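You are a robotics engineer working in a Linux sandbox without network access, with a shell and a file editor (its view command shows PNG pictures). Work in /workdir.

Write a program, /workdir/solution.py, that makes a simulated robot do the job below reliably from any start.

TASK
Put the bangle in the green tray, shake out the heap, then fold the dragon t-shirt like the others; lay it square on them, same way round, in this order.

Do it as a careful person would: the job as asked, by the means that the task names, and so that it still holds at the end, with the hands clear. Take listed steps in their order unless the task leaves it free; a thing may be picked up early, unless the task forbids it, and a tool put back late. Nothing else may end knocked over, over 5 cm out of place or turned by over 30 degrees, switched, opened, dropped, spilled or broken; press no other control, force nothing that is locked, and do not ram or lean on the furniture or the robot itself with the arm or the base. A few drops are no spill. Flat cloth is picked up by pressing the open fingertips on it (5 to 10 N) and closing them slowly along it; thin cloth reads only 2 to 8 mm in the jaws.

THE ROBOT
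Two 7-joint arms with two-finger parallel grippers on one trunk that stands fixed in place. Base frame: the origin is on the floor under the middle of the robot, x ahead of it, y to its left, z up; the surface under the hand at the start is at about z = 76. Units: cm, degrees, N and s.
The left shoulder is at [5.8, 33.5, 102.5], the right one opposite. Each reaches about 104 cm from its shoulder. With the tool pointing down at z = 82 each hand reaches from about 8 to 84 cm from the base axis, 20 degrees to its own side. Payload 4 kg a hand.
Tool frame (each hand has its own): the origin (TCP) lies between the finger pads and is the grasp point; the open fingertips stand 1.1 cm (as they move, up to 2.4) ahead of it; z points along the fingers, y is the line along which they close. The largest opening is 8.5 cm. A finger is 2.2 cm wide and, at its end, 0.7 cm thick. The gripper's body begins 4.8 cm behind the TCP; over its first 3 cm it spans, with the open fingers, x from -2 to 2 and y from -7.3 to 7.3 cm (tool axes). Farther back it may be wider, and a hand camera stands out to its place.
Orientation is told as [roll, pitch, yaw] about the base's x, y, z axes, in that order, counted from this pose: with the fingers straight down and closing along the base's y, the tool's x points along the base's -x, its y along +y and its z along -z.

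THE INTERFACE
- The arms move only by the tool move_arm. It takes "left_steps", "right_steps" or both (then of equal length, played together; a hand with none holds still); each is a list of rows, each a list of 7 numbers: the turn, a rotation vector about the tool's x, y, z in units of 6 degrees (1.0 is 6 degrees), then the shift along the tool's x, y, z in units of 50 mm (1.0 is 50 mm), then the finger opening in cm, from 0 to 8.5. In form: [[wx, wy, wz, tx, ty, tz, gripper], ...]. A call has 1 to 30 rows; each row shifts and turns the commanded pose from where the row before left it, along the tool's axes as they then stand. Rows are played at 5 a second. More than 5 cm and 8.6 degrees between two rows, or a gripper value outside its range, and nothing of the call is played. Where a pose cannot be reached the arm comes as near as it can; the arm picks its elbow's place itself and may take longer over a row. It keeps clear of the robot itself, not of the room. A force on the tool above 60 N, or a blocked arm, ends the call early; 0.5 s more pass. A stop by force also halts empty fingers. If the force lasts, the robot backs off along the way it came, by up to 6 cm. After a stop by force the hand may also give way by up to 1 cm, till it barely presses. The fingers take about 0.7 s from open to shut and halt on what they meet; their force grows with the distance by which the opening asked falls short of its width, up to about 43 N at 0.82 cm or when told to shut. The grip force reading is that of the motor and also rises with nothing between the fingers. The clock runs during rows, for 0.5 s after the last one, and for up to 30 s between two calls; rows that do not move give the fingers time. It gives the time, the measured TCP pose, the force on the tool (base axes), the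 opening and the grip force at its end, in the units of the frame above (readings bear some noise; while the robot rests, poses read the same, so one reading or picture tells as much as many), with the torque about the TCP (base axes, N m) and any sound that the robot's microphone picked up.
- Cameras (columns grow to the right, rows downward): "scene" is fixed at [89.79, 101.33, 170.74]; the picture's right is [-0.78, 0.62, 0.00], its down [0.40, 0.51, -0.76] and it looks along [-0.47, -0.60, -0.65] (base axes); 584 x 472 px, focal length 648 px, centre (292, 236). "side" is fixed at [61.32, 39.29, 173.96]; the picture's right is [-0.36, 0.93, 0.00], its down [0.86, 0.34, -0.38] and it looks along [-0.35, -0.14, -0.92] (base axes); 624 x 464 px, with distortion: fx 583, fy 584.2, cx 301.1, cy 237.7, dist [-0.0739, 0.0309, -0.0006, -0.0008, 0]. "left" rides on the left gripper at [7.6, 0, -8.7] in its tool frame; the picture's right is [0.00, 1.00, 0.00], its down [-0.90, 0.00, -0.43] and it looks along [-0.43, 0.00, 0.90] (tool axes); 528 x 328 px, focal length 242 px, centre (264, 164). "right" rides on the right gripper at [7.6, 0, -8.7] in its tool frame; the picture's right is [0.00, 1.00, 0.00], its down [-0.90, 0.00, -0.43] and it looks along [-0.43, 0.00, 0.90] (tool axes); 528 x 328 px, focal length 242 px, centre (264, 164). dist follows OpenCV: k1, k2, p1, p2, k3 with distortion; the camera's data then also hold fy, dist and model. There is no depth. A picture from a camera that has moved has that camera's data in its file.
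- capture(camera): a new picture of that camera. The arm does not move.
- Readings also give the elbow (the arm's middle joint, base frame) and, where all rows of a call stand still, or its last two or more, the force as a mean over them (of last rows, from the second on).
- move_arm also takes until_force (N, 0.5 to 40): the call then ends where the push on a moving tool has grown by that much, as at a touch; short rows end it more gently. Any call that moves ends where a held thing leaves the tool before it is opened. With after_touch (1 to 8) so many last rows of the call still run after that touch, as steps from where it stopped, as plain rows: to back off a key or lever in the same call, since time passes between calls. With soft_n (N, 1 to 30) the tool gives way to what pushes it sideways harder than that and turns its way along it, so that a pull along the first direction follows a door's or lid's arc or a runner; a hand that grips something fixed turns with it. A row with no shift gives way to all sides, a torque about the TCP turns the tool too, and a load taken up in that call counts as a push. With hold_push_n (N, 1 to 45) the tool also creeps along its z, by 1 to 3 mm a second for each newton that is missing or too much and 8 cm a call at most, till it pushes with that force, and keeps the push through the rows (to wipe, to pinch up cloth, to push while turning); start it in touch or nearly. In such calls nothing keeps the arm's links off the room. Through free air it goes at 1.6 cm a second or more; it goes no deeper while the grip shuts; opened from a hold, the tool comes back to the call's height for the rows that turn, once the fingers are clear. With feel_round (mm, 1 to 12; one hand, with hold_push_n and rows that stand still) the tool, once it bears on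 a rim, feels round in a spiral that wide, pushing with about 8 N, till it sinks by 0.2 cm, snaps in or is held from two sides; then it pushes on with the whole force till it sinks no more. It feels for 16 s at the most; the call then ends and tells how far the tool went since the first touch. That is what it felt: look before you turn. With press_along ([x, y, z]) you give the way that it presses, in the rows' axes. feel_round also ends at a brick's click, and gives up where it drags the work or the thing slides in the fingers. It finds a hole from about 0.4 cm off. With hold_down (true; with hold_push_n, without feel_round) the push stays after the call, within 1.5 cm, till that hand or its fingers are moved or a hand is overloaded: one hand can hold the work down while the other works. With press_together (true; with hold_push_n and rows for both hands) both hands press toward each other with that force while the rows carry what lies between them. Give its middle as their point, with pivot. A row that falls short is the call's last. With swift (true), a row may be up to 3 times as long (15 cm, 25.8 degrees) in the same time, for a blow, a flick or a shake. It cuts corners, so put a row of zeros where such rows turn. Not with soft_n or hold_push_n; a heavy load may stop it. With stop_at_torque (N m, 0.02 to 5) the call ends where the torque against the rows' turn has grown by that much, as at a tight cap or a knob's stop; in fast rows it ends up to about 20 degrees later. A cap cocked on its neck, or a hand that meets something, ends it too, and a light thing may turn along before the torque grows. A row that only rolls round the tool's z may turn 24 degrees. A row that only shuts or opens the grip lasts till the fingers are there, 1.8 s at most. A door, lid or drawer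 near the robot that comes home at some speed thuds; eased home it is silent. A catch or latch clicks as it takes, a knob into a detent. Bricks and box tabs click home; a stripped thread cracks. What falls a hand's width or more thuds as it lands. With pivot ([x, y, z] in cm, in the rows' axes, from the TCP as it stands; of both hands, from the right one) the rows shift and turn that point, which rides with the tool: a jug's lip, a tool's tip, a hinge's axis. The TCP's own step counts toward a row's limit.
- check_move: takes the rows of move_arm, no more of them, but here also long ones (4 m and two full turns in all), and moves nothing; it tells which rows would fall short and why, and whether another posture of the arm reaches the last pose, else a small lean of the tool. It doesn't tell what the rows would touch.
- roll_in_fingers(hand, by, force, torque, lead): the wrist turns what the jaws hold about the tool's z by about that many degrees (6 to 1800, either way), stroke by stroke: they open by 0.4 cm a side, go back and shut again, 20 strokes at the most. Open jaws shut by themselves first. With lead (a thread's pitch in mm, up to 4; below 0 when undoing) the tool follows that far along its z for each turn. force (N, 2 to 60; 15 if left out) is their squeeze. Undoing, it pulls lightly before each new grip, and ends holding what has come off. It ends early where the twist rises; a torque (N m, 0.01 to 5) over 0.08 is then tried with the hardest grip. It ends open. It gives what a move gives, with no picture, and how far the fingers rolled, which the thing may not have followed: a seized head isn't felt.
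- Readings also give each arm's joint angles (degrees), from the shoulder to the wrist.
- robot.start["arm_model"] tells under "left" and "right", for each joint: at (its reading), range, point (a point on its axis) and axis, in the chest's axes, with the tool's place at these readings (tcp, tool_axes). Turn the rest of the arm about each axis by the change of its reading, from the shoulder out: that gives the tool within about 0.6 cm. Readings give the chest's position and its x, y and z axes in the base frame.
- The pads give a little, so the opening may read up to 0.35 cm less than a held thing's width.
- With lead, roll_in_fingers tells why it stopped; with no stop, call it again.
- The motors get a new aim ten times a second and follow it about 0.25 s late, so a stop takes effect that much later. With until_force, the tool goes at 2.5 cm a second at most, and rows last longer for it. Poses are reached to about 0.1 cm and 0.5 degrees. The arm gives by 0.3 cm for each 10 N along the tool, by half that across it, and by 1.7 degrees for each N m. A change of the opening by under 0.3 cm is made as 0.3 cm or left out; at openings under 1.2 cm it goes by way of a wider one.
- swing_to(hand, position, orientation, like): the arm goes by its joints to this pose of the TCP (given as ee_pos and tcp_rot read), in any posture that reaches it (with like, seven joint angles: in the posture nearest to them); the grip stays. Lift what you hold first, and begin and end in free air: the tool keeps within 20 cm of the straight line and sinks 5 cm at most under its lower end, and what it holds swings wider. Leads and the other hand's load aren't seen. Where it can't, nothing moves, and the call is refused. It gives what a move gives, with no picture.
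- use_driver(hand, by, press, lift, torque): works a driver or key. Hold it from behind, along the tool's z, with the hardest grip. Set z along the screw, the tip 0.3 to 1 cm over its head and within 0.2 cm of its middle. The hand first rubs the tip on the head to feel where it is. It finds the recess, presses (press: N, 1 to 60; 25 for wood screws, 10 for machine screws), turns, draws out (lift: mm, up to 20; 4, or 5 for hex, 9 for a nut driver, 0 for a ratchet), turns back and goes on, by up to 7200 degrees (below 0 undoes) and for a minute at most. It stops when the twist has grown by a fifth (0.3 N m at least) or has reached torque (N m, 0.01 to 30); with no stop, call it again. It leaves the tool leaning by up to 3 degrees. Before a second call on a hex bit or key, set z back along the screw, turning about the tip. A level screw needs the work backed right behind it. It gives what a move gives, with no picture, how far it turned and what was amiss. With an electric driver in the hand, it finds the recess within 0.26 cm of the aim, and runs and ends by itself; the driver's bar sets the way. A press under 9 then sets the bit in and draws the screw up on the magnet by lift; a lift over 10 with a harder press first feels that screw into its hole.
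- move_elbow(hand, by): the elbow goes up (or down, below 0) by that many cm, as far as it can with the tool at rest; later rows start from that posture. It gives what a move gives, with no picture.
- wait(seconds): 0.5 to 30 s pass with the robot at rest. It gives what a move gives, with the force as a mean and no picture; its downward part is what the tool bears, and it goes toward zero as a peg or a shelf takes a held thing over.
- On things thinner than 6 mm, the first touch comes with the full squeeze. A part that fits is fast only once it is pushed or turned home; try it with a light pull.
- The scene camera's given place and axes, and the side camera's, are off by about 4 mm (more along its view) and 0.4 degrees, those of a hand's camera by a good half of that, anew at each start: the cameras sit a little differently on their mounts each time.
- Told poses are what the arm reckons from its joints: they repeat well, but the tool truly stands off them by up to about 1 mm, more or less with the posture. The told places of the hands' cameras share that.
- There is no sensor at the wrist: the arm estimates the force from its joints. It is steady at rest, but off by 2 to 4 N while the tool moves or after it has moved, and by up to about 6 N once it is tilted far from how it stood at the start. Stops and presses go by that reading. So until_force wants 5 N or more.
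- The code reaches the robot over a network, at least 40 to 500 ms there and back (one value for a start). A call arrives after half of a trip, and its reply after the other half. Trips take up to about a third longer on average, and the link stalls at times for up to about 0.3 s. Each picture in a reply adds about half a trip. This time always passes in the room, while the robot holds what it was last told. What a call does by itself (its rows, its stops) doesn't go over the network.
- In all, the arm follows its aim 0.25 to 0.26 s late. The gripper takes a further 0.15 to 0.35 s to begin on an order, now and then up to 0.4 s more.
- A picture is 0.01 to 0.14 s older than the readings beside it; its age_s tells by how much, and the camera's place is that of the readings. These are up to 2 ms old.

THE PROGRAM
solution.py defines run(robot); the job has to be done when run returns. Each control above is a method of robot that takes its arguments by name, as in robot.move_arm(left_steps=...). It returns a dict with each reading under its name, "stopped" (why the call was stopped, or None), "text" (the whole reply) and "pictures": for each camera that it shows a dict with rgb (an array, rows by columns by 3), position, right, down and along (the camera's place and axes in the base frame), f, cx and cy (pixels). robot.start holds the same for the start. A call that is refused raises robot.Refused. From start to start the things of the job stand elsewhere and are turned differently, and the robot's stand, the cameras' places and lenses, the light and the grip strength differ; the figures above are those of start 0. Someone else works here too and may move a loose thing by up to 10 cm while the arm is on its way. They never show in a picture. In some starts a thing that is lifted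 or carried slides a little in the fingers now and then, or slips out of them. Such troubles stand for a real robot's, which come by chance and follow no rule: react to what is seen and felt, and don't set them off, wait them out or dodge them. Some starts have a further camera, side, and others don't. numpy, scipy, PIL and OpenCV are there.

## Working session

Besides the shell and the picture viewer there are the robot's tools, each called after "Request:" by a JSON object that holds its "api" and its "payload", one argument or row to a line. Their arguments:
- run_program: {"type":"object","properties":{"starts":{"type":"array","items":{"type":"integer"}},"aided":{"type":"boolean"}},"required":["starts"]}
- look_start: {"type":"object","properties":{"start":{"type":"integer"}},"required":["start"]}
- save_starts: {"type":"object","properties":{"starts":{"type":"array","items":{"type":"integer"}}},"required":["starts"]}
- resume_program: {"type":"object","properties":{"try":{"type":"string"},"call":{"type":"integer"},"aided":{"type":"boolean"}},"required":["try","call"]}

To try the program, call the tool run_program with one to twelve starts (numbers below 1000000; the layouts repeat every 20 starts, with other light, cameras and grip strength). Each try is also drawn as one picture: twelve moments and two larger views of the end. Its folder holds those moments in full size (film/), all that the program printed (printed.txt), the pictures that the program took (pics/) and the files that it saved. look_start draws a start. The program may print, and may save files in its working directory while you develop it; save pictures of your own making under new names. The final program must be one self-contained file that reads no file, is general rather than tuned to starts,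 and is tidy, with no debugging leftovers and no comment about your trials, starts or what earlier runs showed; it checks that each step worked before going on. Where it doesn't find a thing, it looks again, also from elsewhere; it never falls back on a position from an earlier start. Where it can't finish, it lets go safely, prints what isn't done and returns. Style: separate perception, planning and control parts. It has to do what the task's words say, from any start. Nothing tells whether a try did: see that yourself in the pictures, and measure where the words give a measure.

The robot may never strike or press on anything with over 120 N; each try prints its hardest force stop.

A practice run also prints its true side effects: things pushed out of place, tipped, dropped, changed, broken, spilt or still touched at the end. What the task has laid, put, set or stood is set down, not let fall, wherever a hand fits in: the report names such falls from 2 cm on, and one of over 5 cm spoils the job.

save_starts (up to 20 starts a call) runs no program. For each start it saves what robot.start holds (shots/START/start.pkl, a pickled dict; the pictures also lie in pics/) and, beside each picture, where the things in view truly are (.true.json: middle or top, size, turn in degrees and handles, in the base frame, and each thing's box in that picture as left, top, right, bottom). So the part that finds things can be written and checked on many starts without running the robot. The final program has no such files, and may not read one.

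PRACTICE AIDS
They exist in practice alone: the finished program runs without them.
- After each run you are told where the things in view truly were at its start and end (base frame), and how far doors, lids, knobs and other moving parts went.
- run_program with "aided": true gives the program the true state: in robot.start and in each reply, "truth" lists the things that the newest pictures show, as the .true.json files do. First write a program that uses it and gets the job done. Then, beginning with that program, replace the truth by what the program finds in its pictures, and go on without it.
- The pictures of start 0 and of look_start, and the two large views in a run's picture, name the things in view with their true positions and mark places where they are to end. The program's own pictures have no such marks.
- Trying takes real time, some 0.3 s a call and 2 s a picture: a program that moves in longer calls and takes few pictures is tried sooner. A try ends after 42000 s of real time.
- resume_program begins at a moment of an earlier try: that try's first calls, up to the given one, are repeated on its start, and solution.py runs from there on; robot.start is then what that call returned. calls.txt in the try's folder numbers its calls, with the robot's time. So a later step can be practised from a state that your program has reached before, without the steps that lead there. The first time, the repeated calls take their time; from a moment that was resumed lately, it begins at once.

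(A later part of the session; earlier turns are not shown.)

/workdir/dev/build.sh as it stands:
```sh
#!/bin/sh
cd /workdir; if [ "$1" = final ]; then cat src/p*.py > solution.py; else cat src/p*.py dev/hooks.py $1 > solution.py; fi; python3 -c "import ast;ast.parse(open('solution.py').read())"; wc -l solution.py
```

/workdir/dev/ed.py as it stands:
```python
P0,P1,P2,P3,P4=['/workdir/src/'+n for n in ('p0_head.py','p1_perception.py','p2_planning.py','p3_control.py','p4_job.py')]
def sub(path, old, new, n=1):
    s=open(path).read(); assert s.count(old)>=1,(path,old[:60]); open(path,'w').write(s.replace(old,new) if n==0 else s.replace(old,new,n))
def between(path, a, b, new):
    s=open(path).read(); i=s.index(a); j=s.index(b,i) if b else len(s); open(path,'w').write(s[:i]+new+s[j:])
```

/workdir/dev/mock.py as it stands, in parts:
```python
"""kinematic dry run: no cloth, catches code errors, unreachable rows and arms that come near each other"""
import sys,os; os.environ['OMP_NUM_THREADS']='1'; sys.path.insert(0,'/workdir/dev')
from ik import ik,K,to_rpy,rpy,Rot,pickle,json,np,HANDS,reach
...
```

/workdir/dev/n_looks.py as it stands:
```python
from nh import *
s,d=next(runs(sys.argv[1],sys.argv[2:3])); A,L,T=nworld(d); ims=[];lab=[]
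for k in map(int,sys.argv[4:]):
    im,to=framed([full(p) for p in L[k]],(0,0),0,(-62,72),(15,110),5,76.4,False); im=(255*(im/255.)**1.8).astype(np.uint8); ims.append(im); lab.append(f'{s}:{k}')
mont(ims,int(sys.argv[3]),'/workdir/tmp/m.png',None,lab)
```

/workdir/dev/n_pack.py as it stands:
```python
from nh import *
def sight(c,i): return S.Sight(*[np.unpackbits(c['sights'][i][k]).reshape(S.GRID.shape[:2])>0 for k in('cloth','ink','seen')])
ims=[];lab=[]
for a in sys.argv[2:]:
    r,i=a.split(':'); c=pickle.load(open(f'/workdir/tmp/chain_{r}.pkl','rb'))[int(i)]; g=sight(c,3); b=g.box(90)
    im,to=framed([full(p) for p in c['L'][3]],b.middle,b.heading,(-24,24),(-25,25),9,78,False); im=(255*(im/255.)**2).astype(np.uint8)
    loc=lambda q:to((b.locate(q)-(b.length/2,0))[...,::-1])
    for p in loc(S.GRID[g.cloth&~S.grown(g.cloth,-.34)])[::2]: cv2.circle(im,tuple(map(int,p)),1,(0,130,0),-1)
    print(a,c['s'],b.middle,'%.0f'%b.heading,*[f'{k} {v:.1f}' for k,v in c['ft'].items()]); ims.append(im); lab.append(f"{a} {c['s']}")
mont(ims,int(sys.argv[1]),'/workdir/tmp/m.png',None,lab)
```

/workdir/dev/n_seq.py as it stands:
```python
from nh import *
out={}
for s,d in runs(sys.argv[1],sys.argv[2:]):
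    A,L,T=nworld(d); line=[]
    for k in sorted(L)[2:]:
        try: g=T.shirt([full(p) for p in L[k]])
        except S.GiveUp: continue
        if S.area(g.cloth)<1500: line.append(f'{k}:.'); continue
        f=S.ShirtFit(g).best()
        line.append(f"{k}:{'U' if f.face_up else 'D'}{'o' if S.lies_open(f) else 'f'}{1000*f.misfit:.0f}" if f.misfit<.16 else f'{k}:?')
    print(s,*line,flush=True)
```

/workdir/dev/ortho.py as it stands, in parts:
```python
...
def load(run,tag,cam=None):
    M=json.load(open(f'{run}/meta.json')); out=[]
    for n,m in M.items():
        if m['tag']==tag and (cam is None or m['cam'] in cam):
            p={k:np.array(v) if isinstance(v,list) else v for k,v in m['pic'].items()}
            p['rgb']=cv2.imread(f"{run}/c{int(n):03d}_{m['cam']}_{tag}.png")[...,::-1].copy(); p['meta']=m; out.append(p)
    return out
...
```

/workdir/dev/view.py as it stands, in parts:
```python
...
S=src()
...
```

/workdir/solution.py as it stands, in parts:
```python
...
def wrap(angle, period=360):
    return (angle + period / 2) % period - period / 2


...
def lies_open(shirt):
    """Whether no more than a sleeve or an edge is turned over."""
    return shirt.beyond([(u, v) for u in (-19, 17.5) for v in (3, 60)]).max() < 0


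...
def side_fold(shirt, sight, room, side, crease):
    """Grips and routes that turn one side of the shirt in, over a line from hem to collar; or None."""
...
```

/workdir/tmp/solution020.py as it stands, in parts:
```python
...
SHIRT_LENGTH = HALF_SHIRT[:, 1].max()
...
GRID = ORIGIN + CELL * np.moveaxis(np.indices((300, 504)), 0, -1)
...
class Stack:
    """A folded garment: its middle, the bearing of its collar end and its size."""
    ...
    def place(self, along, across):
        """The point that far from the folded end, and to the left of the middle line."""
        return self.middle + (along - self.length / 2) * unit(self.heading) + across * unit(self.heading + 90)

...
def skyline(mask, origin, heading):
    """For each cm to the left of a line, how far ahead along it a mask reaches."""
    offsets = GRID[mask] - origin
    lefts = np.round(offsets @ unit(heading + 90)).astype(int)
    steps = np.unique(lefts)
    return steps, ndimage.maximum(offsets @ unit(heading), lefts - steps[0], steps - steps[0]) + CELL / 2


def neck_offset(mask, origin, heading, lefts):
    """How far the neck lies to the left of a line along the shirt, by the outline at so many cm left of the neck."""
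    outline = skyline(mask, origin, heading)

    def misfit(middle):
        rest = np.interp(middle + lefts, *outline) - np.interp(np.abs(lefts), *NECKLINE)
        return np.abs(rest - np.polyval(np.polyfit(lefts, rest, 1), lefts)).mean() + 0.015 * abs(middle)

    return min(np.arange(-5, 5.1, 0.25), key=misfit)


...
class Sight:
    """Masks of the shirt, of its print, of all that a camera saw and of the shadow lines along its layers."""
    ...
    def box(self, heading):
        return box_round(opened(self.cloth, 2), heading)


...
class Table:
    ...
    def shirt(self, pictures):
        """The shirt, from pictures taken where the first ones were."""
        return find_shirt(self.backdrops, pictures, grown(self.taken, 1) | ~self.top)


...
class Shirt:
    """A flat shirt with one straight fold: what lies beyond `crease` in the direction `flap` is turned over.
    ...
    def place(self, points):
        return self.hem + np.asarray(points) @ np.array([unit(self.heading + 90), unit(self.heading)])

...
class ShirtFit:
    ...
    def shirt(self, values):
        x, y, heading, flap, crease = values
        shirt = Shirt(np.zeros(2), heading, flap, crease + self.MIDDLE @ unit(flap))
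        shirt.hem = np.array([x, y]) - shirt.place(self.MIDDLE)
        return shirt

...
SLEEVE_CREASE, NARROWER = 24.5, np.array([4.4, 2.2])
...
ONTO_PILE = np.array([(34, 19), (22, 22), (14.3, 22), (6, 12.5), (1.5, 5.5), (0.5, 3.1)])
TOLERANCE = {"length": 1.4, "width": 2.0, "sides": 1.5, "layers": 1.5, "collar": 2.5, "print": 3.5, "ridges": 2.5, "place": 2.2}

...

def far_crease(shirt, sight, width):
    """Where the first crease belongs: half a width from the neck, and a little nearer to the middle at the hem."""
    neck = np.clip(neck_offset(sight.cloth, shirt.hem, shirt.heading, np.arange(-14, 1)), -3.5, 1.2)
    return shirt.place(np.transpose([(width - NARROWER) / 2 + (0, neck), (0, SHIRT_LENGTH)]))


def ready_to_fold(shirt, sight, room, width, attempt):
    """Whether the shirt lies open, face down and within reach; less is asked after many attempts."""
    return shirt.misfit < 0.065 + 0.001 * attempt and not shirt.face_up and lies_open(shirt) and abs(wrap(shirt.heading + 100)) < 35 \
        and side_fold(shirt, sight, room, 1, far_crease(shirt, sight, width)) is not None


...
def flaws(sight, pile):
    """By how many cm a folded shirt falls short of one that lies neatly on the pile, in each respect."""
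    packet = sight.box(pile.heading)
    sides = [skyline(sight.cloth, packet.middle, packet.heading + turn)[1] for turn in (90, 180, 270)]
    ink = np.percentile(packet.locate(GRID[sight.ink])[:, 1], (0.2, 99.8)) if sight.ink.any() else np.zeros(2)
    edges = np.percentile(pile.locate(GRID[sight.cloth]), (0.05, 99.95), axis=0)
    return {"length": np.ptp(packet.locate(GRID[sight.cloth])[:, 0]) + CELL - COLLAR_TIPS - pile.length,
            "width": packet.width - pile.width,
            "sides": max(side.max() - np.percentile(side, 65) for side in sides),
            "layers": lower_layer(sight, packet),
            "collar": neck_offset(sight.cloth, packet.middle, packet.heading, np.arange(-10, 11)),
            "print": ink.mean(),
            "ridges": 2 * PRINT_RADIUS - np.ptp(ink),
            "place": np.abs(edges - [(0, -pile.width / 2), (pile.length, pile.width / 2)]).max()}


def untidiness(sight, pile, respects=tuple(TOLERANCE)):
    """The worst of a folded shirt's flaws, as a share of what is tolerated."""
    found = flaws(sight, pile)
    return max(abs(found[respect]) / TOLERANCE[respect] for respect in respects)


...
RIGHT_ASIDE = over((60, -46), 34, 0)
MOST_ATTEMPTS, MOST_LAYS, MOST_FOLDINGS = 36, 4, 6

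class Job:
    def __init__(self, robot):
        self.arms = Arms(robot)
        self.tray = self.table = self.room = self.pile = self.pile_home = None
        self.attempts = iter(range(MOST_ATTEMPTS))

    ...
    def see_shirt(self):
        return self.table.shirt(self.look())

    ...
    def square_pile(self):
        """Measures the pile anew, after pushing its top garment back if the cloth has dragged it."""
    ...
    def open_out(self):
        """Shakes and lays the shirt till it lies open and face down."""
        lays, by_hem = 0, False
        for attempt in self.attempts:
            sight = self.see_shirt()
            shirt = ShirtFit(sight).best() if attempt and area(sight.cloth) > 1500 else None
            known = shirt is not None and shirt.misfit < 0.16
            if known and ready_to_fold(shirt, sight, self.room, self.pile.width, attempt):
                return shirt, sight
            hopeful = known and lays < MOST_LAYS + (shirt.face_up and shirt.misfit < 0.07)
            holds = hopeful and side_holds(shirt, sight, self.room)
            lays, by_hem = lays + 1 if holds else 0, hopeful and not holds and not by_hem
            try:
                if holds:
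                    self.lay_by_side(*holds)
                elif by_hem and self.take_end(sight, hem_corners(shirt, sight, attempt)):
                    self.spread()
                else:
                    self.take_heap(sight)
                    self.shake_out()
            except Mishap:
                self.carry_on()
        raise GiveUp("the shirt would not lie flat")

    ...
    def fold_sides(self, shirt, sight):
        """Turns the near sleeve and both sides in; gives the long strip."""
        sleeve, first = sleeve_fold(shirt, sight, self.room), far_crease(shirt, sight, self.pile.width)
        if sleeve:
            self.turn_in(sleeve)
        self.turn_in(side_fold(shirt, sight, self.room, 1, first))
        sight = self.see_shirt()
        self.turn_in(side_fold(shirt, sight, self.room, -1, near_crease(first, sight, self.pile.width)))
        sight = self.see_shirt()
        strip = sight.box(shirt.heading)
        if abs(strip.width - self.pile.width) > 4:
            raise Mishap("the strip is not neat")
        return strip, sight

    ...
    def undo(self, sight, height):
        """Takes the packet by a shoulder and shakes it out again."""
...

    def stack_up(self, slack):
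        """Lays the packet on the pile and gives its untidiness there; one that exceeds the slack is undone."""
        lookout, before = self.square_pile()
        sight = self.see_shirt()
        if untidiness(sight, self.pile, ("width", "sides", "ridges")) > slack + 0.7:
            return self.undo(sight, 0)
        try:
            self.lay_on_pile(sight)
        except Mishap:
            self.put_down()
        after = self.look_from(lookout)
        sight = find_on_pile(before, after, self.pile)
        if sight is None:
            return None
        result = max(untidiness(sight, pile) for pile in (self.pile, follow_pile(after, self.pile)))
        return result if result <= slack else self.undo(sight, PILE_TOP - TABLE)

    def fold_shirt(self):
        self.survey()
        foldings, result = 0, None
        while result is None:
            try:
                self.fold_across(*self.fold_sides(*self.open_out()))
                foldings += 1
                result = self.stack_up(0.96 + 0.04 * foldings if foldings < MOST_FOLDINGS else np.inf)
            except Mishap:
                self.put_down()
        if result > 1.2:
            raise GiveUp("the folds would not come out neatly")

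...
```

```bash
cd /workdir/dev; cat > /tmp/edit21.py <<'E'
import sys; sys.path.insert(0,'/workdir/dev')
from ed import *
sub(P2,'''def far_crease(shirt, sight, width):
    """Where the first crease belongs: half a width from the neck, and a little nearer to the middle at the hem."""
    neck = np.clip(neck_offset(sight.cloth, shirt.hem, shirt.heading, np.arange(-14, 1)), -3.5, 1.2)
    return shirt.place(np.transpose([(width - NARROWER) / 2 + (0, neck), (0, SHIRT_LENGTH)]))''',
'''def far_crease(shirt, width):
    """Where the first crease belongs: about half a width from the middle line, and a little nearer to it at the hem."""
    return shirt.place(np.transpose([(width - NARROWER) / 2, (0, SHIRT_LENGTH)]))''')
sub(P2,'''shirt.misfit < 0.065 + 0.001 * attempt and''','''shirt.misfit < 0.048 + 0.0008 * attempt and''')
sub(P2,'far_crease(shirt, sight, width))','far_crease(shirt, width))')
sub(P4,'far_crease(shirt, sight, self.pile.width)','far_crease(shirt, self.pile.width)')
sub(P2,'"width": 2.0,','"width": 2.2,')
sub(P2,'neck_offset(sight.cloth, packet.middle, packet.heading, np.arange(-10, 11))','neck_offset(sight.cloth, packet.middle, packet.heading)')
sub(P1,'''def neck_offset(mask, origin, heading, lefts):
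    """How far the neck lies to the left of a line along the shirt, by the outline at so many cm left of the neck."""
    outline = skyline(mask, origin, heading)
''','''def neck_offset(mask, origin, heading):
    """How far the neck lies to the left of a line along the shirt, by the shirt's outline."""
    outline, lefts = skyline(mask, origin, heading), np.arange(-10, 11)
''')
sub(P2,'''def untidiness(sight, pile, respects=tuple(TOLERANCE)):
    """The worst of a folded shirt's flaws, as a share of what is tolerated."""
    found = flaws(sight, pile)
    return max(abs(found[respect]) / TOLERANCE[respect] for respect in respects)''',
'''def untidiness(sight, pile):
    """The worst of a folded shirt's flaws, as a share of what is tolerated."""
    return max(abs(flaw) / TOLERANCE[respect] for respect, flaw in flaws(sight, pile).items())''')
sub(P4,'''MOST_ATTEMPTS, MOST_LAYS, MOST_FOLDINGS = 36, 4, 6''','''MOST_ATTEMPTS, ATTEMPTS_TO_REFOLD, MOST_LAYS, MOST_FOLDINGS = 44, 4, 4, 7
MOST_UNTIDY = 1.2''')
sub(P4,'''        self.attempts = iter(range(MOST_ATTEMPTS))''','''        self.attempts = self.foldings = 0''')
sub(P4,'''        for attempt in self.attempts:
            sight = self.see_shirt()''','''        for attempt in range(self.attempts, MOST_ATTEMPTS):
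            self.attempts += 1
            sight = self.see_shirt()''')
sub(P4,'''    def stack_up(self, slack):
        """Lays the packet on the pile and gives its untidiness there; one that exceeds the slack is undone."""
        lookout, before = self.square_pile()
        sight = self.see_shirt()
        if untidiness(sight, self.pile, ("width", "sides", "ridges")) > slack + 0.7:
            return self.undo(sight, 0)''','''    def slack(self):
        """How untidy a packet may be: more as the tries run out, and any if they would not do for a new folding."""
        spent = max(self.foldings / MOST_FOLDINGS, self.attempts / (MOST_ATTEMPTS - ATTEMPTS_TO_REFOLD))
        return 1 + (MOST_UNTIDY - 1) * spent ** 2 if spent < 1 else np.inf

    def stack_up(self, slack):
        """Lays the packet on the pile and gives its untidiness there; one that exceeds the slack is undone."""
        lookout, before = self.square_pile()
        sight = self.see_shirt()
        if sight.box(90).width - self.pile.width > 2 * slack * TOLERANCE["width"]:
            return self.undo(sight, 0)''')
sub(P4,'''        foldings, result = 0, None
        while result is None:''','''        result = None
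        while result is None:''')
sub(P4,'''                foldings += 1
                result = self.stack_up(0.96 + 0.04 * foldings if foldings < MOST_FOLDINGS else np.inf)''','''                self.foldings += 1
                result = self.stack_up(self.slack())''')
sub(P4,'if result > 1.2:','if result > MOST_UNTIDY:')
E
python3 /tmp/edit21.py && cd .. && sh dev/build.sh final && diff tmp/solution020.py solution.py; grep -n "attempts\|far_crease\|untidiness\|neck_offset" dev/mock.py dev/mock_steps.py; cat dev/mock.py
```

```text
1594 solution.py
225,227c225,227
< def neck_offset(mask, origin, heading, lefts):
<     """How far the neck lies to the left of a line along the shirt, by the outline at so many cm left of the neck."""
<     outline = skyline(mask, origin, heading)
---
> def neck_offset(mask, origin, heading):
>     """How far the neck lies to the left of a line along the shirt, by the shirt's outline."""
>     outline, lefts = skyline(mask, origin, heading), np.arange(-10, 11)
560c560
< TOLERANCE = {"length": 1.4, "width": 2.0, "sides": 1.5, "layers": 1.5, "collar": 2.5, "print": 3.5, "ridges": 2.5, "place": 2.2}
---
> TOLERANCE = {"length": 1.4, "width": 2.2, "sides": 1.5, "layers": 1.5, "collar": 2.5, "print": 3.5, "ridges": 2.5, "place": 2.2}
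920,923c920,922
< def far_crease(shirt, sight, width):
<     """Where the first crease belongs: half a width from the neck, and a little nearer to the middle at the hem."""
<     neck = np.clip(neck_offset(sight.cloth, shirt.hem, shirt.heading, np.arange(-14, 1)), -3.5, 1.2)
<     return shirt.place(np.transpose([(width - NARROWER) / 2 + (0, neck), (0, SHIRT_LENGTH)]))
---
> def far_crease(shirt, width):
>     """Where the first crease belongs: about half a width from the middle line, and a little nearer to it at the hem."""
>     return shirt.place(np.transpose([(width - NARROWER) / 2, (0, SHIRT_LENGTH)]))
928,929c927,928
<     return shirt.misfit < 0.065 + 0.001 * attempt and not shirt.face_up and lies_open(shirt) and abs(wrap(shirt.heading + 100)) < 35 \
<         and side_fold(shirt, sight, room, 1, far_crease(shirt, sight, width)) is not None
---
>     return shirt.misfit < 0.048 + 0.0008 * attempt and not shirt.face_up and lies_open(shirt) and abs(wrap(shirt.heading + 100)) < 35 \
>         and side_fold(shirt, sight, room, 1, far_crease(shirt, width)) is not None
978c977
<             "collar": neck_offset(sight.cloth, packet.middle, packet.heading, np.arange(-10, 11)),
---
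>             "collar": neck_offset(sight.cloth, packet.middle, packet.heading),
984c983
< def untidiness(sight, pile, respects=tuple(TOLERANCE)):
---
> def untidiness(sight, pile):
986,987c985
<     found = flaws(sight, pile)
<     return max(abs(found[respect]) / TOLERANCE[respect] for respect in respects)
---
>     return max(abs(flaw) / TOLERANCE[respect] for respect, flaw in flaws(sight, pile).items())
1179c1177,1178
< MOST_ATTEMPTS, MOST_LAYS, MOST_FOLDINGS = 36, 4, 6
---
> MOST_ATTEMPTS, ATTEMPTS_TO_REFOLD, MOST_LAYS, MOST_FOLDINGS = 44, 4, 4, 7
> MOST_UNTIDY = 1.2
1186c1185
<         self.attempts = iter(range(MOST_ATTEMPTS))
---
>         self.attempts = self.foldings = 0
1423c1422,1423
<         for attempt in self.attempts:
---
>         for attempt in range(self.attempts, MOST_ATTEMPTS):
>             self.attempts += 1
1464c1464
<         sleeve, first = sleeve_fold(shirt, sight, self.room), far_crease(shirt, sight, self.pile.width)
---
>         sleeve, first = sleeve_fold(shirt, sight, self.room), far_crease(shirt, self.pile.width)
1526a1527,1531
>     def slack(self):
>         """How untidy a packet may be: more as the tries run out, and any if they would not do for a new folding."""
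>         spent = max(self.foldings / MOST_FOLDINGS, self.attempts / (MOST_ATTEMPTS - ATTEMPTS_TO_REFOLD))
>         return 1 + (MOST_UNTIDY - 1) * spent ** 2 if spent < 1 else np.inf
> 
1531c1536
<         if untidiness(sight, self.pile, ("width", "sides", "ridges")) > slack + 0.7:
---
>         if sight.box(90).width - self.pile.width > 2 * slack * TOLERANCE["width"]:
1546c1551
<         foldings, result = 0, None
---
>         result = None
1550,1551c1555,1556
<                 foldings += 1
<                 result = self.stack_up(0.96 + 0.04 * foldings if foldings < MOST_FOLDINGS else np.inf)
---
>                 self.foldings += 1
>                 result = self.stack_up(self.slack())
1554c1559
<         if result > 1.2:
---
>         if result > MOST_UNTIDY:
dev/mock_steps.py:25:keep=S.find_pile,S.find_on_pile,S.find_hem,S.untidiness
dev/mock_steps.py:27:S.find_pile=lambda *a:pile; S.find_on_pile=lambda *a:sight(pile.corners()); S.find_hem=lambda p,l:np.array([l.place(l.length+1,9),l.place(l.length,-15)]); S.untidiness=lambda *a:(keep[3](*a),un.pop(0))[1]
dev/mock_steps.py:30:finally: S.find_pile,S.find_on_pile,S.find_hem,S.untidiness=keep
"""kinematic dry run: no cloth, catches code errors, unreachable rows and arms that come near each other"""
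import sys,os; os.environ['OMP_NUM_THREADS']='1'; sys.path.insert(0,'/workdir/dev')
from ik import ik,K,to_rpy,rpy,Rot,pickle,json,np,HANDS,reach
from view import S,load
def tag():
    f=sys._getframe(2); names=[]
    while f:
        if type(f.f_locals.get('self')).__name__ in ('Job','Arms') and f.f_code.co_name not in ('play','order','move','fold_shirt'): names.append(f.f_code.co_name)
        f=f.f_back
    return '.'.join(names[::-1])
class Mock:
    class Refused(Exception): pass
    def __init__(s,n):
        s.start=pickle.load(open(f'/workdir/shots/{n}/start.pkl','rb')); s.out=[]
        s.q={h:np.array(s.start[h+'_joint angles']) for h in HANDS}; s.g={h:8.5 for h in HANDS}; s.t=0
    def read(s):
        r=dict(stopped=None,text='',time_s=s.t,pictures={})
        for h in HANDS:
            p,R,P,_=K[h].fk(s.q[h]); r.update({h+'_ee_pos':p.round(2).tolist(),h+'_tcp_rot':to_rpy(R).round(1).tolist(),h+'_force':[0,0,0],h+'_finger_gap':max(s.g[h],.5),h+'_joint angles':s.q[h].round(1).tolist(),h+'_grip_force':0,h+'_elbow':P[3].tolist()})
        return r
    def pts(s,h):
        p,R,P,_=K[h].fk(s.q[h]); c=[P[0],P[1],P[3],P[5],p-6*R[:,2]]
        return np.vstack([np.linspace(a,b,9) for a,b in zip(c,c[1:])])
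    def swing_to(s,hand,position,orientation,like):
        s.q[hand],e,a,_=reach(hand,position,rpy(*orientation),np.array(like,float)); s.t+=8; return s.read()
    def move_arm(s,left_steps=None,right_steps=None,swift=False,**kw):
        rows={h:r for h,r in zip(HANDS,(left_steps,right_steps)) if r}; n=len(next(iter(rows.values()))); assert n<=30
        st={h:list(K[h].fk(s.q[h])[:2]) for h in rows}; worst=(0,); gap=99
        for k in range(n):
            for h in rows:
                r=np.array(rows[h][k]); m=3 if swift else 1; p,R=st[h]
                assert np.linalg.norm(r[:3])*6<=8.6*m and np.linalg.norm(r[3:6])<=m and 0<=r[6]<=8.5,r
                p=p+R@r[3:6]*5; R=R@Rot.from_rotvec(r[:3]*6,degrees=True).as_matrix(); s.g[h]=r[6]; st[h]=[p,R]
                s.q[h],e,a,_=ik(h,p,R,s.q[h],15)
                if e>.5 or a>2: worst=max(worst,(float(round(e+a/4,1)),h[0],k,n,p.round().astype(int).tolist(),s.q[h].round().astype(int).tolist()))
            D=S.norm(s.pts('left')[:,None]-s.pts('right'))
            if D.min()<gap: gap=D.min(); i,j=np.unravel_index(D.argmin(),D.shape); where=f'row {k}/{n} links {i/9:.1f},{j/9:.1f} at {s.pts("left")[i].astype(int).tolist()} q{[s.q[h].astype(int).tolist()[:4] for h in HANDS]}'
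        s.t+=n*.2+.7
        if worst[0]: s.out.append(f'  SHORT {tag()} {worst}')
        if gap<14: s.out.append(f'  NEAR {tag()} {gap:.1f} {where}')
        return s.read()
    def move_elbow(s,hand,by): return s.read()
    def wait(s,seconds): s.t+=seconds; return s.read()
    def capture(s,camera): s.t+=.3; return dict(pictures={camera:s.start['pictures'][camera]},stopped=None,text='')
def world(n):
    r=f'/workdir/runs/00{5+n//10}_start{n}'; P=load(r,'ref'); T=S.Table(P)
    tr={t['name']:t for p in P for t in p['meta']['truth']}
    T.taken&=S.norm(S.GRID-tr['bangle']['centre'][:2])>7; t=tr['bangle tray']; tray=S.Stack(np.array(t['top'][:2]),t['yaw'],12,12).corners()
    T.taken=S.opened(T.taken,1)|S.filled(tray); T.top=(S.GRID[...,0]<104)&(S.GRID[...,0]>T.edge)
    return T,S.find_pile(load(r,'pile')[0],S.GRID[T.heap].mean(0)),np.array(tr['bangle']['centre'][:2]),tray
def sight(*polys):
    m=S.filled(*[p for p in polys if len(p)]); return S.Sight(m,m&False,m|True)
def main(n):
    m=Mock(n); job=S.Job(m); T,pile,b,tray=world(n); A=job.arms
    exec(open('/workdir/dev/mock_steps.py').read(),dict(globals(),**locals()))
    return f'{n} t={m.t:.0f}'+';'.join(m.out)+'\n'
def safe(n):
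    try: return main(n)
    except Exception: import traceback; return f'{n} '+' '.join(traceback.format_exc()[-170:].split())+'\n'
if __name__=='__main__':
    from multiprocessing import Pool
    print(*Pool(os.cpu_count()).map(safe,[int(a) for a in sys.argv[1:]] or range(20)),sep='')
```

```bash
cd /workdir; python3 - <<'E'
import sys; sys.path.insert(0,'/workdir/dev')
from ed import *
sub(P2,'''    return shirt.misfit < 0.048 + 0.0008 * attempt and not shirt.face_up and lies_open(shirt) and abs(wrap(shirt.heading + 100)) < 35 \\
        and side_fold(shirt, sight, room, 1, far_crease(shirt, width)) is not None''',
'''    flat = shirt.misfit < 0.048 + 0.0008 * attempt and lies_open(shirt)
    return flat and not shirt.face_up and abs(wrap(shirt.heading + 100)) < 35 \\
        and side_fold(shirt, sight, room, 1, far_crease(shirt, width)) is not None''')
E
sh dev/build.sh final; cat dev/mock_steps.py; head -12 dev/view.py; python3 -m pyflakes solution.py 2>&1 | head; time python3 dev/mock.py | cut -c1-200
```

```text
1595 solution.py
_p=A.pinch
def pinch(grips,*a,**k):
    _p(grips,*a,**k); t=tag()
    if os.environ.get('V'): m.out.append('\n   '+t[:12]+' '+' '.join('%s%s y%d l%s>%s'%(h[0],grips[h].point[:2].astype(int).tolist(),grips[h].yaw,grips[h].lean.astype(int).tolist(),A.pose(h).lean.astype(int).tolist()) for h in sorted(grips)))
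    if max(S.norm(g.lean-A.pose(h).lean) for h,g in grips.items())>3: m.out.append(' LEAN '+t)
A.pinch=pinch
for h in HANDS: A.swing(h,S.LOOKOUT[h])
job.search(lambda p:1,'x'); job.search(lambda p:1,'x',b); S.follow_tray=lambda p,c:c; job.search(lambda p:1,'x'); job.look()
job.table,job.room,job.pile=T,S.Room(T,pile,tray),pile; A.floor=job.room.floor; job.pile_home=S.replace(pile,middle=pile.middle+[0,3]); R=job.room
job.take_heap(sight(S.hull(T.heap)))
g=sight(R.for_line().place([(3,1),(15,-45),(3,-76),(-3,-76),(-15,-45),(-3,1)]))
seen=[g,g]; job.see_shirt=lambda:(job.look(),seen.pop(0))[1]
job.shake_out(); job.look()
f=R.for_spread(77); sh=S.Shirt(np.zeros(2),f.heading-138,-48); sh.crease=np.array([-24,0])@S.unit(sh.flap); sh.hem=f.place((39,0))-sh.place((-24,0))
g=sight(*sh.parts()); hold=S.side_holds(sh,g,R)
if not hold: m.out.append('  no side hold')
else: job.lay_by_side(*hold); job.look()
sh=R.for_shirt(pile.width); sh.crease=26; sh.face_up=True; g=sight(*sh.parts()); job.lay_by_side(*S.side_holds(sh,g,R)); job.look()
sh.face_up=False; assert S.ready_to_fold(sh,g,R,28.2,0)
sl=S.sleeve_fold(sh,g,R)
m.out.append('  head %d sleeve %s'%(sh.heading,sl and round(S.norm(sl[1]['right'][-1].point-sl[0]['right'].point))))
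body=S.cut(S.cut(S.OUTLINE,S.unit(0),13.5),S.unit(180),25); st=S.Stack(sh.place((0,33.3)),sh.heading,66.7,pile.width-1); pk=R.for_packet(st,pile)
seen=[sight(sh.place(body)),sight(st.corners()),sight(pk.corners())]
strip,g=job.fold_sides(sh,g)
keep=S.find_pile,S.find_on_pile,S.find_hem,S.untidiness
un=[0,5,5]
S.find_pile=lambda *a:pile; S.find_on_pile=lambda *a:sight(pile.corners()); S.find_hem=lambda p,l:np.array([l.place(l.length+1,9),l.place(l.length,-15)]); S.untidiness=lambda *a:(keep[3](*a),un.pop(0))[1]
job.shake_out=job.draw_out
try: job.fold_across(strip,g); job.stack_up(1); job.look()
finally: S.find_pile,S.find_on_pile,S.find_hem,S.untidiness=keep
import sys,json,cv2,numpy as np,time
sys.path.insert(0,'/workdir/dev'); from mont import mont; from ortho import load
def src(*parts):
    import types,glob
    m=types.ModuleType('S'); sys.modules['S']=m
    exec(compile(''.join(open(f).read() for f in sorted(glob.glob('/workdir/src/p*.py'))),'S','exec'),m.__dict__); return m
S=src()
def rgbmap(pics,z=76.3):
    V=[S.TopView(p,z) for p in pics]; W=[v.seen/(400+S.norm(S.GRID-v.camera[:2])**2)**4 for v in V]
    return np.ascontiguousarray((sum(w[...,None]*(np.exp(v.colour)-8) for v,w in zip(V,W))/(sum(W)[...,None]+1e-30)).clip(0,255).astype(np.uint8)[...,::-1])
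def outline(im,m,c): cv2.drawContours(im,cv2.findContours(m.astype(np.uint8),cv2.RETR_LIST,cv2.CHAIN_APPROX_NONE)[0],-1,c,1)
def poly(im,P,c): cv2.polylines(im,[S.cells(P)],True,c,1)
python3.13: No module named pyflakes
0 t=276  head -103 sleeve 15
1 t=276  head -105 sleeve 15; LEAN stack_up.undo
2 t=276  head -103 sleeve 11
3 t=276  head -111 sleeve 13
4 t=266  head -107 sleeve None
5 t=275  head -103 sleeve 15
6 t=276  head -103 sleeve 15; LEAN stack_up.undo
7 t=268  head -89 sleeve None
8 t=273  head -93 sleeve None
9 t=275  head -103 sleeve 15
10 t=276  head -101 sleeve 15; LEAN stack_up.undo
11 t=275  head -113 sleeve 15; LEAN stack_up.undo
12 t=274  head -87 sleeve None
13 t=268  head -87 sleeve None
14 t=269  head -91 sleeve None
15 t=275  head -113 sleeve 11
16 t=276  head -103 sleeve 15; LEAN stack_up.undo
17 t=268  head -85 sleeve None
18 t=269  head -85 sleeve None
19 t=282  head -101 sleeve 15

real	1m18.557s
user	2m17.356s
sys	0m3.672s
```

```bash
cd /workdir/dev; python3 - <<'E'
import sys; sys.path.insert(0,'.')
from view import S
import numpy as np, pickle
# control flow of the budget, with the moves stubbed
class R: start=pickle.load(open('/workdir/shots/0/start.pkl','rb'))
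for per,untidy in ((3,2.0),(9,2.0),(3,1.1),(99,1.0)):
    j=S.Job(R); j.survey=lambda:None; log=[]
    j.see_shirt=lambda:S.Sight(S.GRID[...,0]<60,None,None); j.pile=S.Stack(np.zeros(2),90,36,28); j.room=None
    class F:
        def __init__(s,g): pass
        def best(s): return S.Shirt(np.zeros(2),-100)
    S.ShirtFit=F; S.ready_to_fold=lambda sh,g,r,w,a:a%per==per-1; S.side_holds=lambda *a:None
    j.take_end=lambda *a:False; S.hem_corners=lambda *a:[]; j.take_heap=j.shake_out=lambda *a:None
    j.fold_sides=lambda *a:(); j.fold_across=lambda *a:None
    j.stack_up=lambda slack:(log.append((j.attempts,round(slack,2))),untidy if untidy<=slack else None)[1]
    try: j.fold_shirt(); end='done'
    except S.GiveUp as e: end=e
    print(per,untidy,log,end)
E
cd ..
cp solution.py tmp/solution021.py; cp -r src tmp/src021; df -h /workdir | tail -1
```

```text
3 2.0 [(3, 1.0), (6, 1.02), (9, 1.04), (12, 1.07), (15, 1.1), (18, 1.15), (21, inf)] the folds would not come out neatly
9 2.0 [(9, 1.01), (18, 1.04), (27, 1.09), (36, 1.16)] the shirt would not lie flat
3 1.1 [(3, 1.0), (6, 1.02), (9, 1.04), (12, 1.07), (15, 1.1)] done
99 1.0 [] the shirt would not lie flat
/dev/vda        252G  3.6G   78G   5% /
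```

Request:
{"api": "run_program", "payload": {
  "starts": [121,122,125,126,127,128,132,134,136,137,138,139],
  "aided": false
}}

```text
start 121: the program ran to its end; ended at 676 s after 260 calls; force stops 0; side effects: none; picture: runs/021_start121/film.png
truly, at the start (base frame, cm): bangle middle [39.7, 31.4, 77.1], turned -147.0 degrees; bangle tray top [42.3, 47.5, 76.5], turned -78.0 degrees; dragon t-shirt middle [44.7, -1.3, 80.3], its own corners (two of the hem, then the upper outer ends) [[51.8, -10.5, 76.2], [49.4, -4.5, 76.1], [54.8, 7.0, 77.1], [52.4, -1.7, 76.1]], the middle of its top edge [42.1, 5.9, 78.3], 13% lying open; green tray middle [42.3, 47.5, 77.2], turned -78.0 degrees
truly, at the end (base frame, cm): bangle middle [42.3, 47.4, 77.6], turned -146.0 degrees; bangle tray top [42.3, 47.5, 76.5], turned -78.0 degrees; dragon t-shirt middle [40.3, -49.3, 81.4], its own corners (two of the hem, then the upper outer ends) [[34.3, -38.7, 81.8], [46.3, -34.4, 81.1], [50.2, -45.3, 81.0], [31.0, -47.1, 83.4]], the middle of its top edge [40.7, -31.5, 80.1], 27% lying open; green tray middle [42.3, 47.5, 77.2], turned -78.0 degrees; folded orange t-shirt middle [39.5, -46.9, 78.9], turned 2.0 degrees; folded green t-shirt middle [39.6, -46.1, 76.9], turned 1.0 degrees
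truly, parts that move: laptop lid turns from 0 (shut) to 125 (open) degrees: 110.1 at the start, 110.1 to 110.1 on the way, 110.1 at the end; lint roller's sticky roll turns from 0 (shut) to 360 (open) degrees: 0 at the start, 0 to 0 on the way, 0 at the end

start 122: the program ran to its end; ended at 577 s after 225 calls; force stops 0; side effects: none; picture: runs/021_start122/film.png
truly, at the start (base frame, cm): bangle middle [48.6, 28.4, 77.1], turned 141.0 degrees; bangle tray top [52.2, 44.7, 76.5], turned -118.0 degrees; dragon t-shirt middle [53.8, 0.7, 80.3], its own corners (two of the hem, then the upper outer ends) [[43.0, -3.5, 76.2], [49.4, -2.9, 76.1], [58.9, -11.4, 77.1], [51.2, -6.6, 76.1]], the middle of its top edge [61.5, 1.1, 78.3], 13% lying open; green tray middle [52.2, 44.7, 77.2], turned -118.0 degrees
truly, at the end (base frame, cm): bangle middle [52.1, 44.7, 77.6], turned 139.0 degrees; bangle tray top [52.2, 44.7, 76.5], turned -118.0 degrees; dragon t-shirt middle [49.6, -45.7, 81.4], its own corners (two of the hem, then the upper outer ends) [[47.4, -33.4, 80.9], [51.2, -31.9, 81.6], [57.7, -41.5, 81.3], [44.0, -44.9, 83.3]], the middle of its top edge [50.1, -27.6, 80.1], 28% lying open; green tray middle [52.2, 44.7, 77.2], turned -118.0 degrees; folded orange t-shirt middle [50.3, -43.7, 78.9], turned 5.0 degrees; folded green t-shirt middle [50.0, -42.9, 76.9], turned 4.0 degrees
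truly, parts that move: laptop lid turns from 0 (shut) to 125 (open) degrees: 110.1 at the start, 110.1 to 110.1 on the way, 110.1 at the end

start 125: the program ran to its end; ended at 351 s after 141 calls; force stops 0; side effects: none; picture: runs/021_start125/film.png
truly, at the start (base frame, cm): bangle middle [43.1, 33.0, 77.1], turned -71.0 degrees; bangle tray top [39.9, 52.0, 76.5], turned -75.0 degrees; dragon t-shirt middle [48.8, 5.5, 80.3], its own corners (two of the hem, then the upper outer ends) [[38.5, 0.1, 76.2], [44.8, 1.4, 76.1], [55.2, -5.9, 77.1], [47.0, -2.0, 76.1]], the middle of its top edge [56.3, 6.9, 78.3], 13% lying open; green tray middle [39.9, 52.0, 77.2], turned -75.0 degrees
truly, at the end (base frame, cm): bangle middle [39.7, 52.0, 77.6], turned -73.0 degrees; bangle tray top [39.9, 52.0, 76.5], turned -75.0 degrees; dragon t-shirt middle [44.3, -38.7, 81.3], its own corners (two of the hem, then the upper outer ends) [[42.2, -25.8, 80.9], [46.0, -26.4, 80.4], [55.3, -35.8, 81.3], [37.3, -36.9, 80.8]], the middle of its top edge [45.4, -20.4, 80.1], 28% lying open; green tray middle [39.9, 52.0, 77.2], turned -75.0 degrees; folded orange t-shirt middle [44.4, -37.2, 78.9], turned -1.0 degrees; folded green t-shirt middle [44.9, -36.2, 76.9], turned -2.0 degrees
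truly, parts that move: laptop lid turns from 0 (shut) to 125 (open) degrees: 110.1 at the start, 110.1 to 110.1 on the way, 110.1 at the end

start 126: the program ran to its end; ended at 743 s after 280 calls; force stops 0; side effects: none; picture: runs/021_start126/film.png
truly, at the start (base frame, cm): bangle middle [43.0, 24.1, 77.1], turned -15.0 degrees; bangle tray top [34.7, 47.1, 76.5], turned -113.0 degrees; dragon t-shirt middle [44.6, -0.1, 80.1], its own corners (two of the hem, then the upper outer ends) [[43.5, 14.1, 76.2], [46.3, 0.5, 76.1], [34.3, 4.9, 76.3], [49.2, 9.3, 76.1]], the middle of its top edge [49.1, -13.4, 76.9], 13% lying open; green tray middle [34.7, 47.1, 77.2], turned -113.0 degrees
truly, at the end (base frame, cm): bangle middle [34.7, 47.4, 77.6], turned -18.0 degrees; bangle tray top [34.7, 47.1, 76.5], turned -113.0 degrees; dragon t-shirt middle [39.6, -44.2, 81.2], its own corners (two of the hem, then the upper outer ends) [[37.6, -32.7, 81.0], [39.3, -31.6, 81.0], [37.8, -42.3, 82.5], [34.6, -42.0, 83.0]], the middle of its top edge [40.3, -25.3, 80.2], 28% lying open; green tray middle [34.7, 47.1, 77.2], turned -113.0 degrees; folded orange t-shirt middle [39.4, -42.7, 78.9], turned 0.0 degrees; folded green t-shirt middle [39.7, -41.8, 76.9], turned -1.0 degrees
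truly, parts that move: laptop lid turns from 0 (shut) to 125 (open) degrees: 110.1 at the start, 110.1 to 110.1 on the way, 110.1 at the end; lint roller's sticky roll turns from 0 (shut) to 360 (open) degrees: 0 at the start, 0 to 0 on the way, 0 at the end

start 127: the program ran to its end; ended at 1196 s after 398 calls; force stops 0; side effects: none; picture: runs/021_start127/film.png
truly, at the start (base frame, cm): bangle middle [53.5, 35.2, 77.1], turned 133.0 degrees; bangle tray top [55.8, 50.3, 76.5], turned -114.0 degrees; dragon t-shirt middle [60.1, 8.6, 80.3], its own corners (two of the hem, then the upper outer ends) [[69.6, 2.0, 76.2], [65.6, 7.0, 76.1], [67.3, 19.6, 77.1], [67.6, 10.6, 76.1]], the middle of its top edge [55.4, 14.7, 78.3], 13% lying open; green tray middle [55.8, 50.3, 77.2], turned -114.0 degrees
truly, at the end (base frame, cm): bangle middle [55.6, 50.4, 77.6], turned 127.0 degrees; bangle tray top [55.8, 50.3, 76.5], turned -114.0 degrees; dragon t-shirt middle [55.1, -36.7, 81.3], its own corners (two of the hem, then the upper outer ends) [[54.3, -24.2, 80.7], [57.5, -23.6, 80.5], [57.9, -33.4, 83.1], [50.6, -34.3, 82.9]], the middle of its top edge [54.3, -18.1, 80.1], 28% lying open; green tray middle [55.8, 50.3, 77.2], turned -114.0 degrees; folded orange t-shirt middle [54.7, -35.0, 78.9], turned 2.0 degrees; folded green t-shirt middle [54.8, -34.2, 76.9], turned 1.0 degrees
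truly, parts that move: laptop lid turns from 0 (shut) to 125 (open) degrees: 110.1 at the start, 110.1 to 110.1 on the way, 110.1 at the end

start 128: the program ran to its end; ended at 442 s after 161 calls; force stops 0; side effects: none; picture: runs/021_start128/film.png
truly, at the start (base frame, cm): bangle middle [58.9, 44.7, 77.1], turned -161.0 degrees; bangle tray top [55.6, 68.0, 76.5], turned -99.0 degrees; dragon t-shirt middle [58.7, 15.4, 80.3], its own corners (two of the hem, then the upper outer ends) [[49.0, 9.0, 76.2], [55.2, 10.9, 76.1], [66.2, 4.6, 77.1], [57.7, 7.8, 76.1]], the middle of its top edge [66.1, 17.5, 78.3], 13% lying open; green tray middle [55.6, 68.0, 77.2], turned -99.0 degrees; folded orange t-shirt middle [54.7, -29.0, 78.9], turned 3.0 degrees
truly, at the end (base frame, cm): bangle middle [55.4, 68.1, 77.6], turned -164.0 degrees; bangle tray top [55.6, 68.0, 76.5], turned -99.0 degrees; dragon t-shirt middle [55.0, -31.5, 81.4], its own corners (two of the hem, then the upper outer ends) [[51.9, -17.9, 81.1], [57.7, -19.2, 82.0], [56.2, -30.7, 83.5], [43.9, -30.1, 81.4]], the middle of its top edge [54.3, -13.3, 80.1], 25% lying open; green tray middle [55.6, 68.0, 77.2], turned -99.0 degrees; folded orange t-shirt middle [54.7, -29.0, 78.9], turned 3.0 degrees; folded green t-shirt middle [54.7, -28.3, 76.9], turned 2.0 degrees
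truly, parts that move: laptop lid turns from 0 (shut) to 125 (open) degrees: 110.1 at the start, 110.1 to 110.1 on the way, 110.1 at the end

start 132: the program ran to its end; ended at 2353 s after 761 calls; force stops 1, the hardest at 96 N; side effects: keep pile on the floor; keep pile was pushed out of place; picture: runs/021_start132/film.png
truly, at the start (base frame, cm): bangle middle [55.9, 40.8, 77.1], turned -77.0 degrees; bangle tray top [54.0, 60.3, 76.5], turned -76.0 degrees; dragon t-shirt middle [59.7, 15.2, 80.1], its own corners (two of the hem, then the upper outer ends) [[70.4, 24.6, 76.2], [61.2, 14.3, 76.1], [57.5, 26.5, 76.3], [70.0, 17.1, 76.1]], the middle of its top edge [51.7, 3.7, 76.9], 13% lying open; green tray middle [54.0, 60.3, 77.2], turned -76.0 degrees
truly, at the end (base frame, cm): bangle middle [53.7, 60.4, 77.6], turned -80.0 degrees; bangle tray top [54.0, 60.3, 76.5], turned -76.0 degrees; dragon t-shirt middle [58.8, 14.2, 77.5], its own corners (two of the hem, then the upper outer ends) [[60.5, 26.5, 76.7], [63.0, 24.9, 76.9], [61.1, 14.2, 76.7], [55.1, 18.0, 77.0]], the middle of its top edge [61.7, 31.3, 76.2], 24% lying open
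truly, parts that move: laptop lid turns from 0 (shut) to 125 (open) degrees: 110.1 at the start, 110.1 to 110.1 on the way, 110.1 at the end
Not done: the t-shirt does not lie neatly folded on the pile (the pile is not to be seen).

start 134: the program ran to its end; ended at 748 s after 278 calls; force stops 0; side effects: none; picture: runs/021_start134/film.png
truly, at the start (base frame, cm): bangle middle [58.0, 29.4, 77.1], turned -168.0 degrees; bangle tray top [55.2, 55.8, 76.5], turned -91.0 degrees; dragon t-shirt middle [60.2, 5.3, 80.1], its own corners (two of the hem, then the upper outer ends) [[70.3, -4.7, 76.2], [59.4, 3.7, 76.1], [71.3, 8.3, 76.3], [62.9, -4.8, 76.1]], the middle of its top edge [48.2, 12.4, 76.9], 13% lying open; green tray middle [55.2, 55.8, 77.2], turned -91.0 degrees
truly, at the end (base frame, cm): bangle middle [54.8, 56.0, 77.6], turned -166.0 degrees; bangle tray top [55.2, 55.8, 76.5], turned -91.0 degrees; dragon t-shirt middle [55.1, -42.7, 81.3], its own corners (two of the hem, then the upper outer ends) [[56.2, -30.7, 81.9], [62.4, -29.5, 80.9], [58.3, -40.8, 80.9], [45.0, -38.5, 81.4]], the middle of its top edge [55.8, -24.9, 80.1], 26% lying open; green tray middle [55.2, 55.8, 77.2], turned -91.0 degrees; folded orange t-shirt middle [54.6, -40.8, 78.9], turned -1.0 degrees; folded green t-shirt middle [54.9, -39.5, 76.9], turned 0.0 degrees
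truly, parts that move: laptop lid turns from 0 (shut) to 125 (open) degrees: 110.1 at the start, 110.1 to 110.1 on the way, 110.1 at the end

start 136: the program ran to its end; ended at 1490 s after 506 calls; force stops 0; side effects: none; picture: runs/021_start136/film.png
truly, at the start (base frame, cm): bangle middle [37.0, 31.1, 77.1], turned 31.0 degrees; bangle tray top [37.0, 46.6, 76.5], turned -91.0 degrees; dragon t-shirt middle [44.9, -0.4, 80.1], its own corners (two of the hem, then the upper outer ends) [[32.3, 6.3, 76.2], [45.2, 1.4, 76.1], [35.1, -6.4, 76.3], [39.4, 8.5, 76.1]], the middle of its top edge [58.5, -3.7, 76.9], 13% lying open; green tray middle [37.0, 46.6, 77.2], turned -91.0 degrees
truly, at the end (base frame, cm): bangle middle [36.6, 46.7, 77.6], turned 28.0 degrees; bangle tray top [37.0, 46.6, 76.5], turned -91.0 degrees; dragon t-shirt middle [39.3, -46.8, 81.3], its own corners (two of the hem, then the upper outer ends) [[34.2, -36.1, 81.0], [42.6, -32.3, 80.1], [49.0, -42.2, 80.8], [31.5, -42.5, 83.1]], the middle of its top edge [38.9, -27.1, 80.2], 29% lying open; green tray middle [37.0, 46.6, 77.2], turned -91.0 degrees; folded orange t-shirt middle [39.8, -45.3, 78.9], turned 1.0 degrees; folded green t-shirt middle [39.9, -44.5, 76.9], turned 0.0 degrees
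truly, parts that move: laptop lid turns from 0 (shut) to 125 (open) degrees: 110.1 at the start, 110.1 to 110.1 on the way, 110.1 at the end; lint roller's sticky roll turns from 0 (shut) to 360 (open) degrees: 0 at the start, 0 to 0 on the way, 0 at the end

start 137: the program ran to its end; ended at 678 s after 253 calls; force stops 0; side effects: none; picture: runs/021_start137/film.png
truly, at the start (base frame, cm): bangle middle [54.8, 28.9, 77.1], turned 83.0 degrees; bangle tray top [51.3, 48.0, 76.5], turned -79.0 degrees; dragon t-shirt middle [60.0, 0.4, 80.1], its own corners (two of the hem, then the upper outer ends) [[74.1, -1.5, 76.2], [60.3, -1.4, 76.1], [67.1, 9.5, 76.3], [68.2, -6.1, 76.1]], the middle of its top edge [46.1, -1.2, 76.9], 13% lying open; green tray middle [51.3, 48.0, 77.2], turned -79.0 degrees
truly, at the end (base frame, cm): bangle middle [51.1, 47.9, 77.6], turned 84.0 degrees; bangle tray top [51.3, 48.0, 76.5], turned -79.0 degrees; dragon t-shirt middle [55.0, -48.0, 81.4], its own corners (two of the hem, then the upper outer ends) [[55.2, -35.3, 81.7], [58.7, -34.8, 81.6], [62.9, -47.3, 80.8], [51.5, -49.8, 81.7]], the middle of its top edge [56.2, -29.9, 80.1], 26% lying open
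truly, parts that move: laptop lid turns from 0 (shut) to 125 (open) degrees: 110.1 at the start, 110.1 to 110.1 on the way, 110.1 at the end
Not done: the bangle may no longer be in the tray (the bangle is not to be seen).

start 138: the program ran to its end; ended at 1124 s after 380 calls; force stops 0; side effects: none; picture: runs/021_start138/film.png
truly, at the start (base frame, cm): bangle middle [58.4, 25.7, 77.1], turned 75.0 degrees; bangle tray top [50.1, 43.4, 76.5], turned -77.0 degrees; dragon t-shirt middle [59.0, -5.9, 80.3], its own corners (two of the hem, then the upper outer ends) [[59.7, -17.5, 76.2], [61.1, -11.2, 76.1], [72.0, -4.7, 77.1], [65.2, -10.6, 76.1]], the middle of its top edge [60.9, 1.5, 78.3], 13% lying open; green tray middle [50.1, 43.4, 77.2], turned -77.0 degrees
truly, at the end (base frame, cm): bangle middle [49.6, 43.4, 77.6], turned 71.0 degrees; bangle tray top [50.1, 43.4, 76.5], turned -77.0 degrees; dragon t-shirt middle [54.9, -51.6, 81.3], its own corners (two of the hem, then the upper outer ends) [[57.6, -40.3, 81.4], [60.8, -38.3, 81.4], [66.7, -51.8, 80.8], [44.7, -47.5, 81.1]], the middle of its top edge [54.6, -33.6, 80.1], 29% lying open; green tray middle [50.1, 43.4, 77.2], turned -77.0 degrees; folded orange t-shirt middle [54.8, -50.3, 78.9], turned 1.0 degrees; folded green t-shirt middle [54.9, -49.5, 76.9], turned 0.0 degrees
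truly, parts that move: laptop lid turns from 0 (shut) to 125 (open) degrees: 110.1 at the start, 110.1 to 110.1 on the way, 110.1 at the end

start 139: the program ran to its end; ended at 408 s after 157 calls; force stops 0; side effects: none; picture: runs/021_start139/film.png
truly, at the start (base frame, cm): bangle middle [34.6, 47.9, 77.1], turned -143.0 degrees; bangle tray top [33.0, 63.5, 76.5], turned -110.0 degrees; dragon t-shirt middle [45.0, 15.4, 80.1], its own corners (two of the hem, then the upper outer ends) [[59.1, 13.3, 76.2], [45.2, 13.6, 76.1], [52.2, 24.4, 76.3], [53.1, 8.8, 76.1]], the middle of its top edge [31.1, 14.0, 76.9], 13% lying open; green tray middle [33.0, 63.5, 77.2], turned -110.0 degrees
truly, at the end (base frame, cm): bangle middle [32.9, 63.6, 77.6], turned -142.0 degrees; bangle tray top [33.0, 63.5, 76.5], turned -110.0 degrees; dragon t-shirt middle [38.5, -32.6, 81.2], its own corners (two of the hem, then the upper outer ends) [[39.1, -20.9, 80.8], [43.2, -20.1, 80.9], [50.1, -29.3, 81.3], [33.3, -29.9, 82.7]], the middle of its top edge [37.3, -13.4, 80.1], 29% lying open; green tray middle [33.0, 63.5, 77.2], turned -110.0 degrees; folded orange t-shirt middle [39.3, -31.3, 78.9], turned 0.0 degrees; folded green t-shirt middle [39.7, -30.4, 76.9], turned -1.0 degrees
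truly, parts that move: laptop lid turns from 0 (shut) to 125 (open) degrees: 110.1 at the start, 110.1 to 110.1 on the way, 110.1 at the end; lint roller's sticky roll turns from 0 (shut) to 360 (open) degrees: 0 at the start, 0 to 0 on the way, 0 at the end; iron heat dial turns from 0 (shut) to 270 (open) degrees: 0 at the start, 0 to 0 on the way, 0 at the end
```

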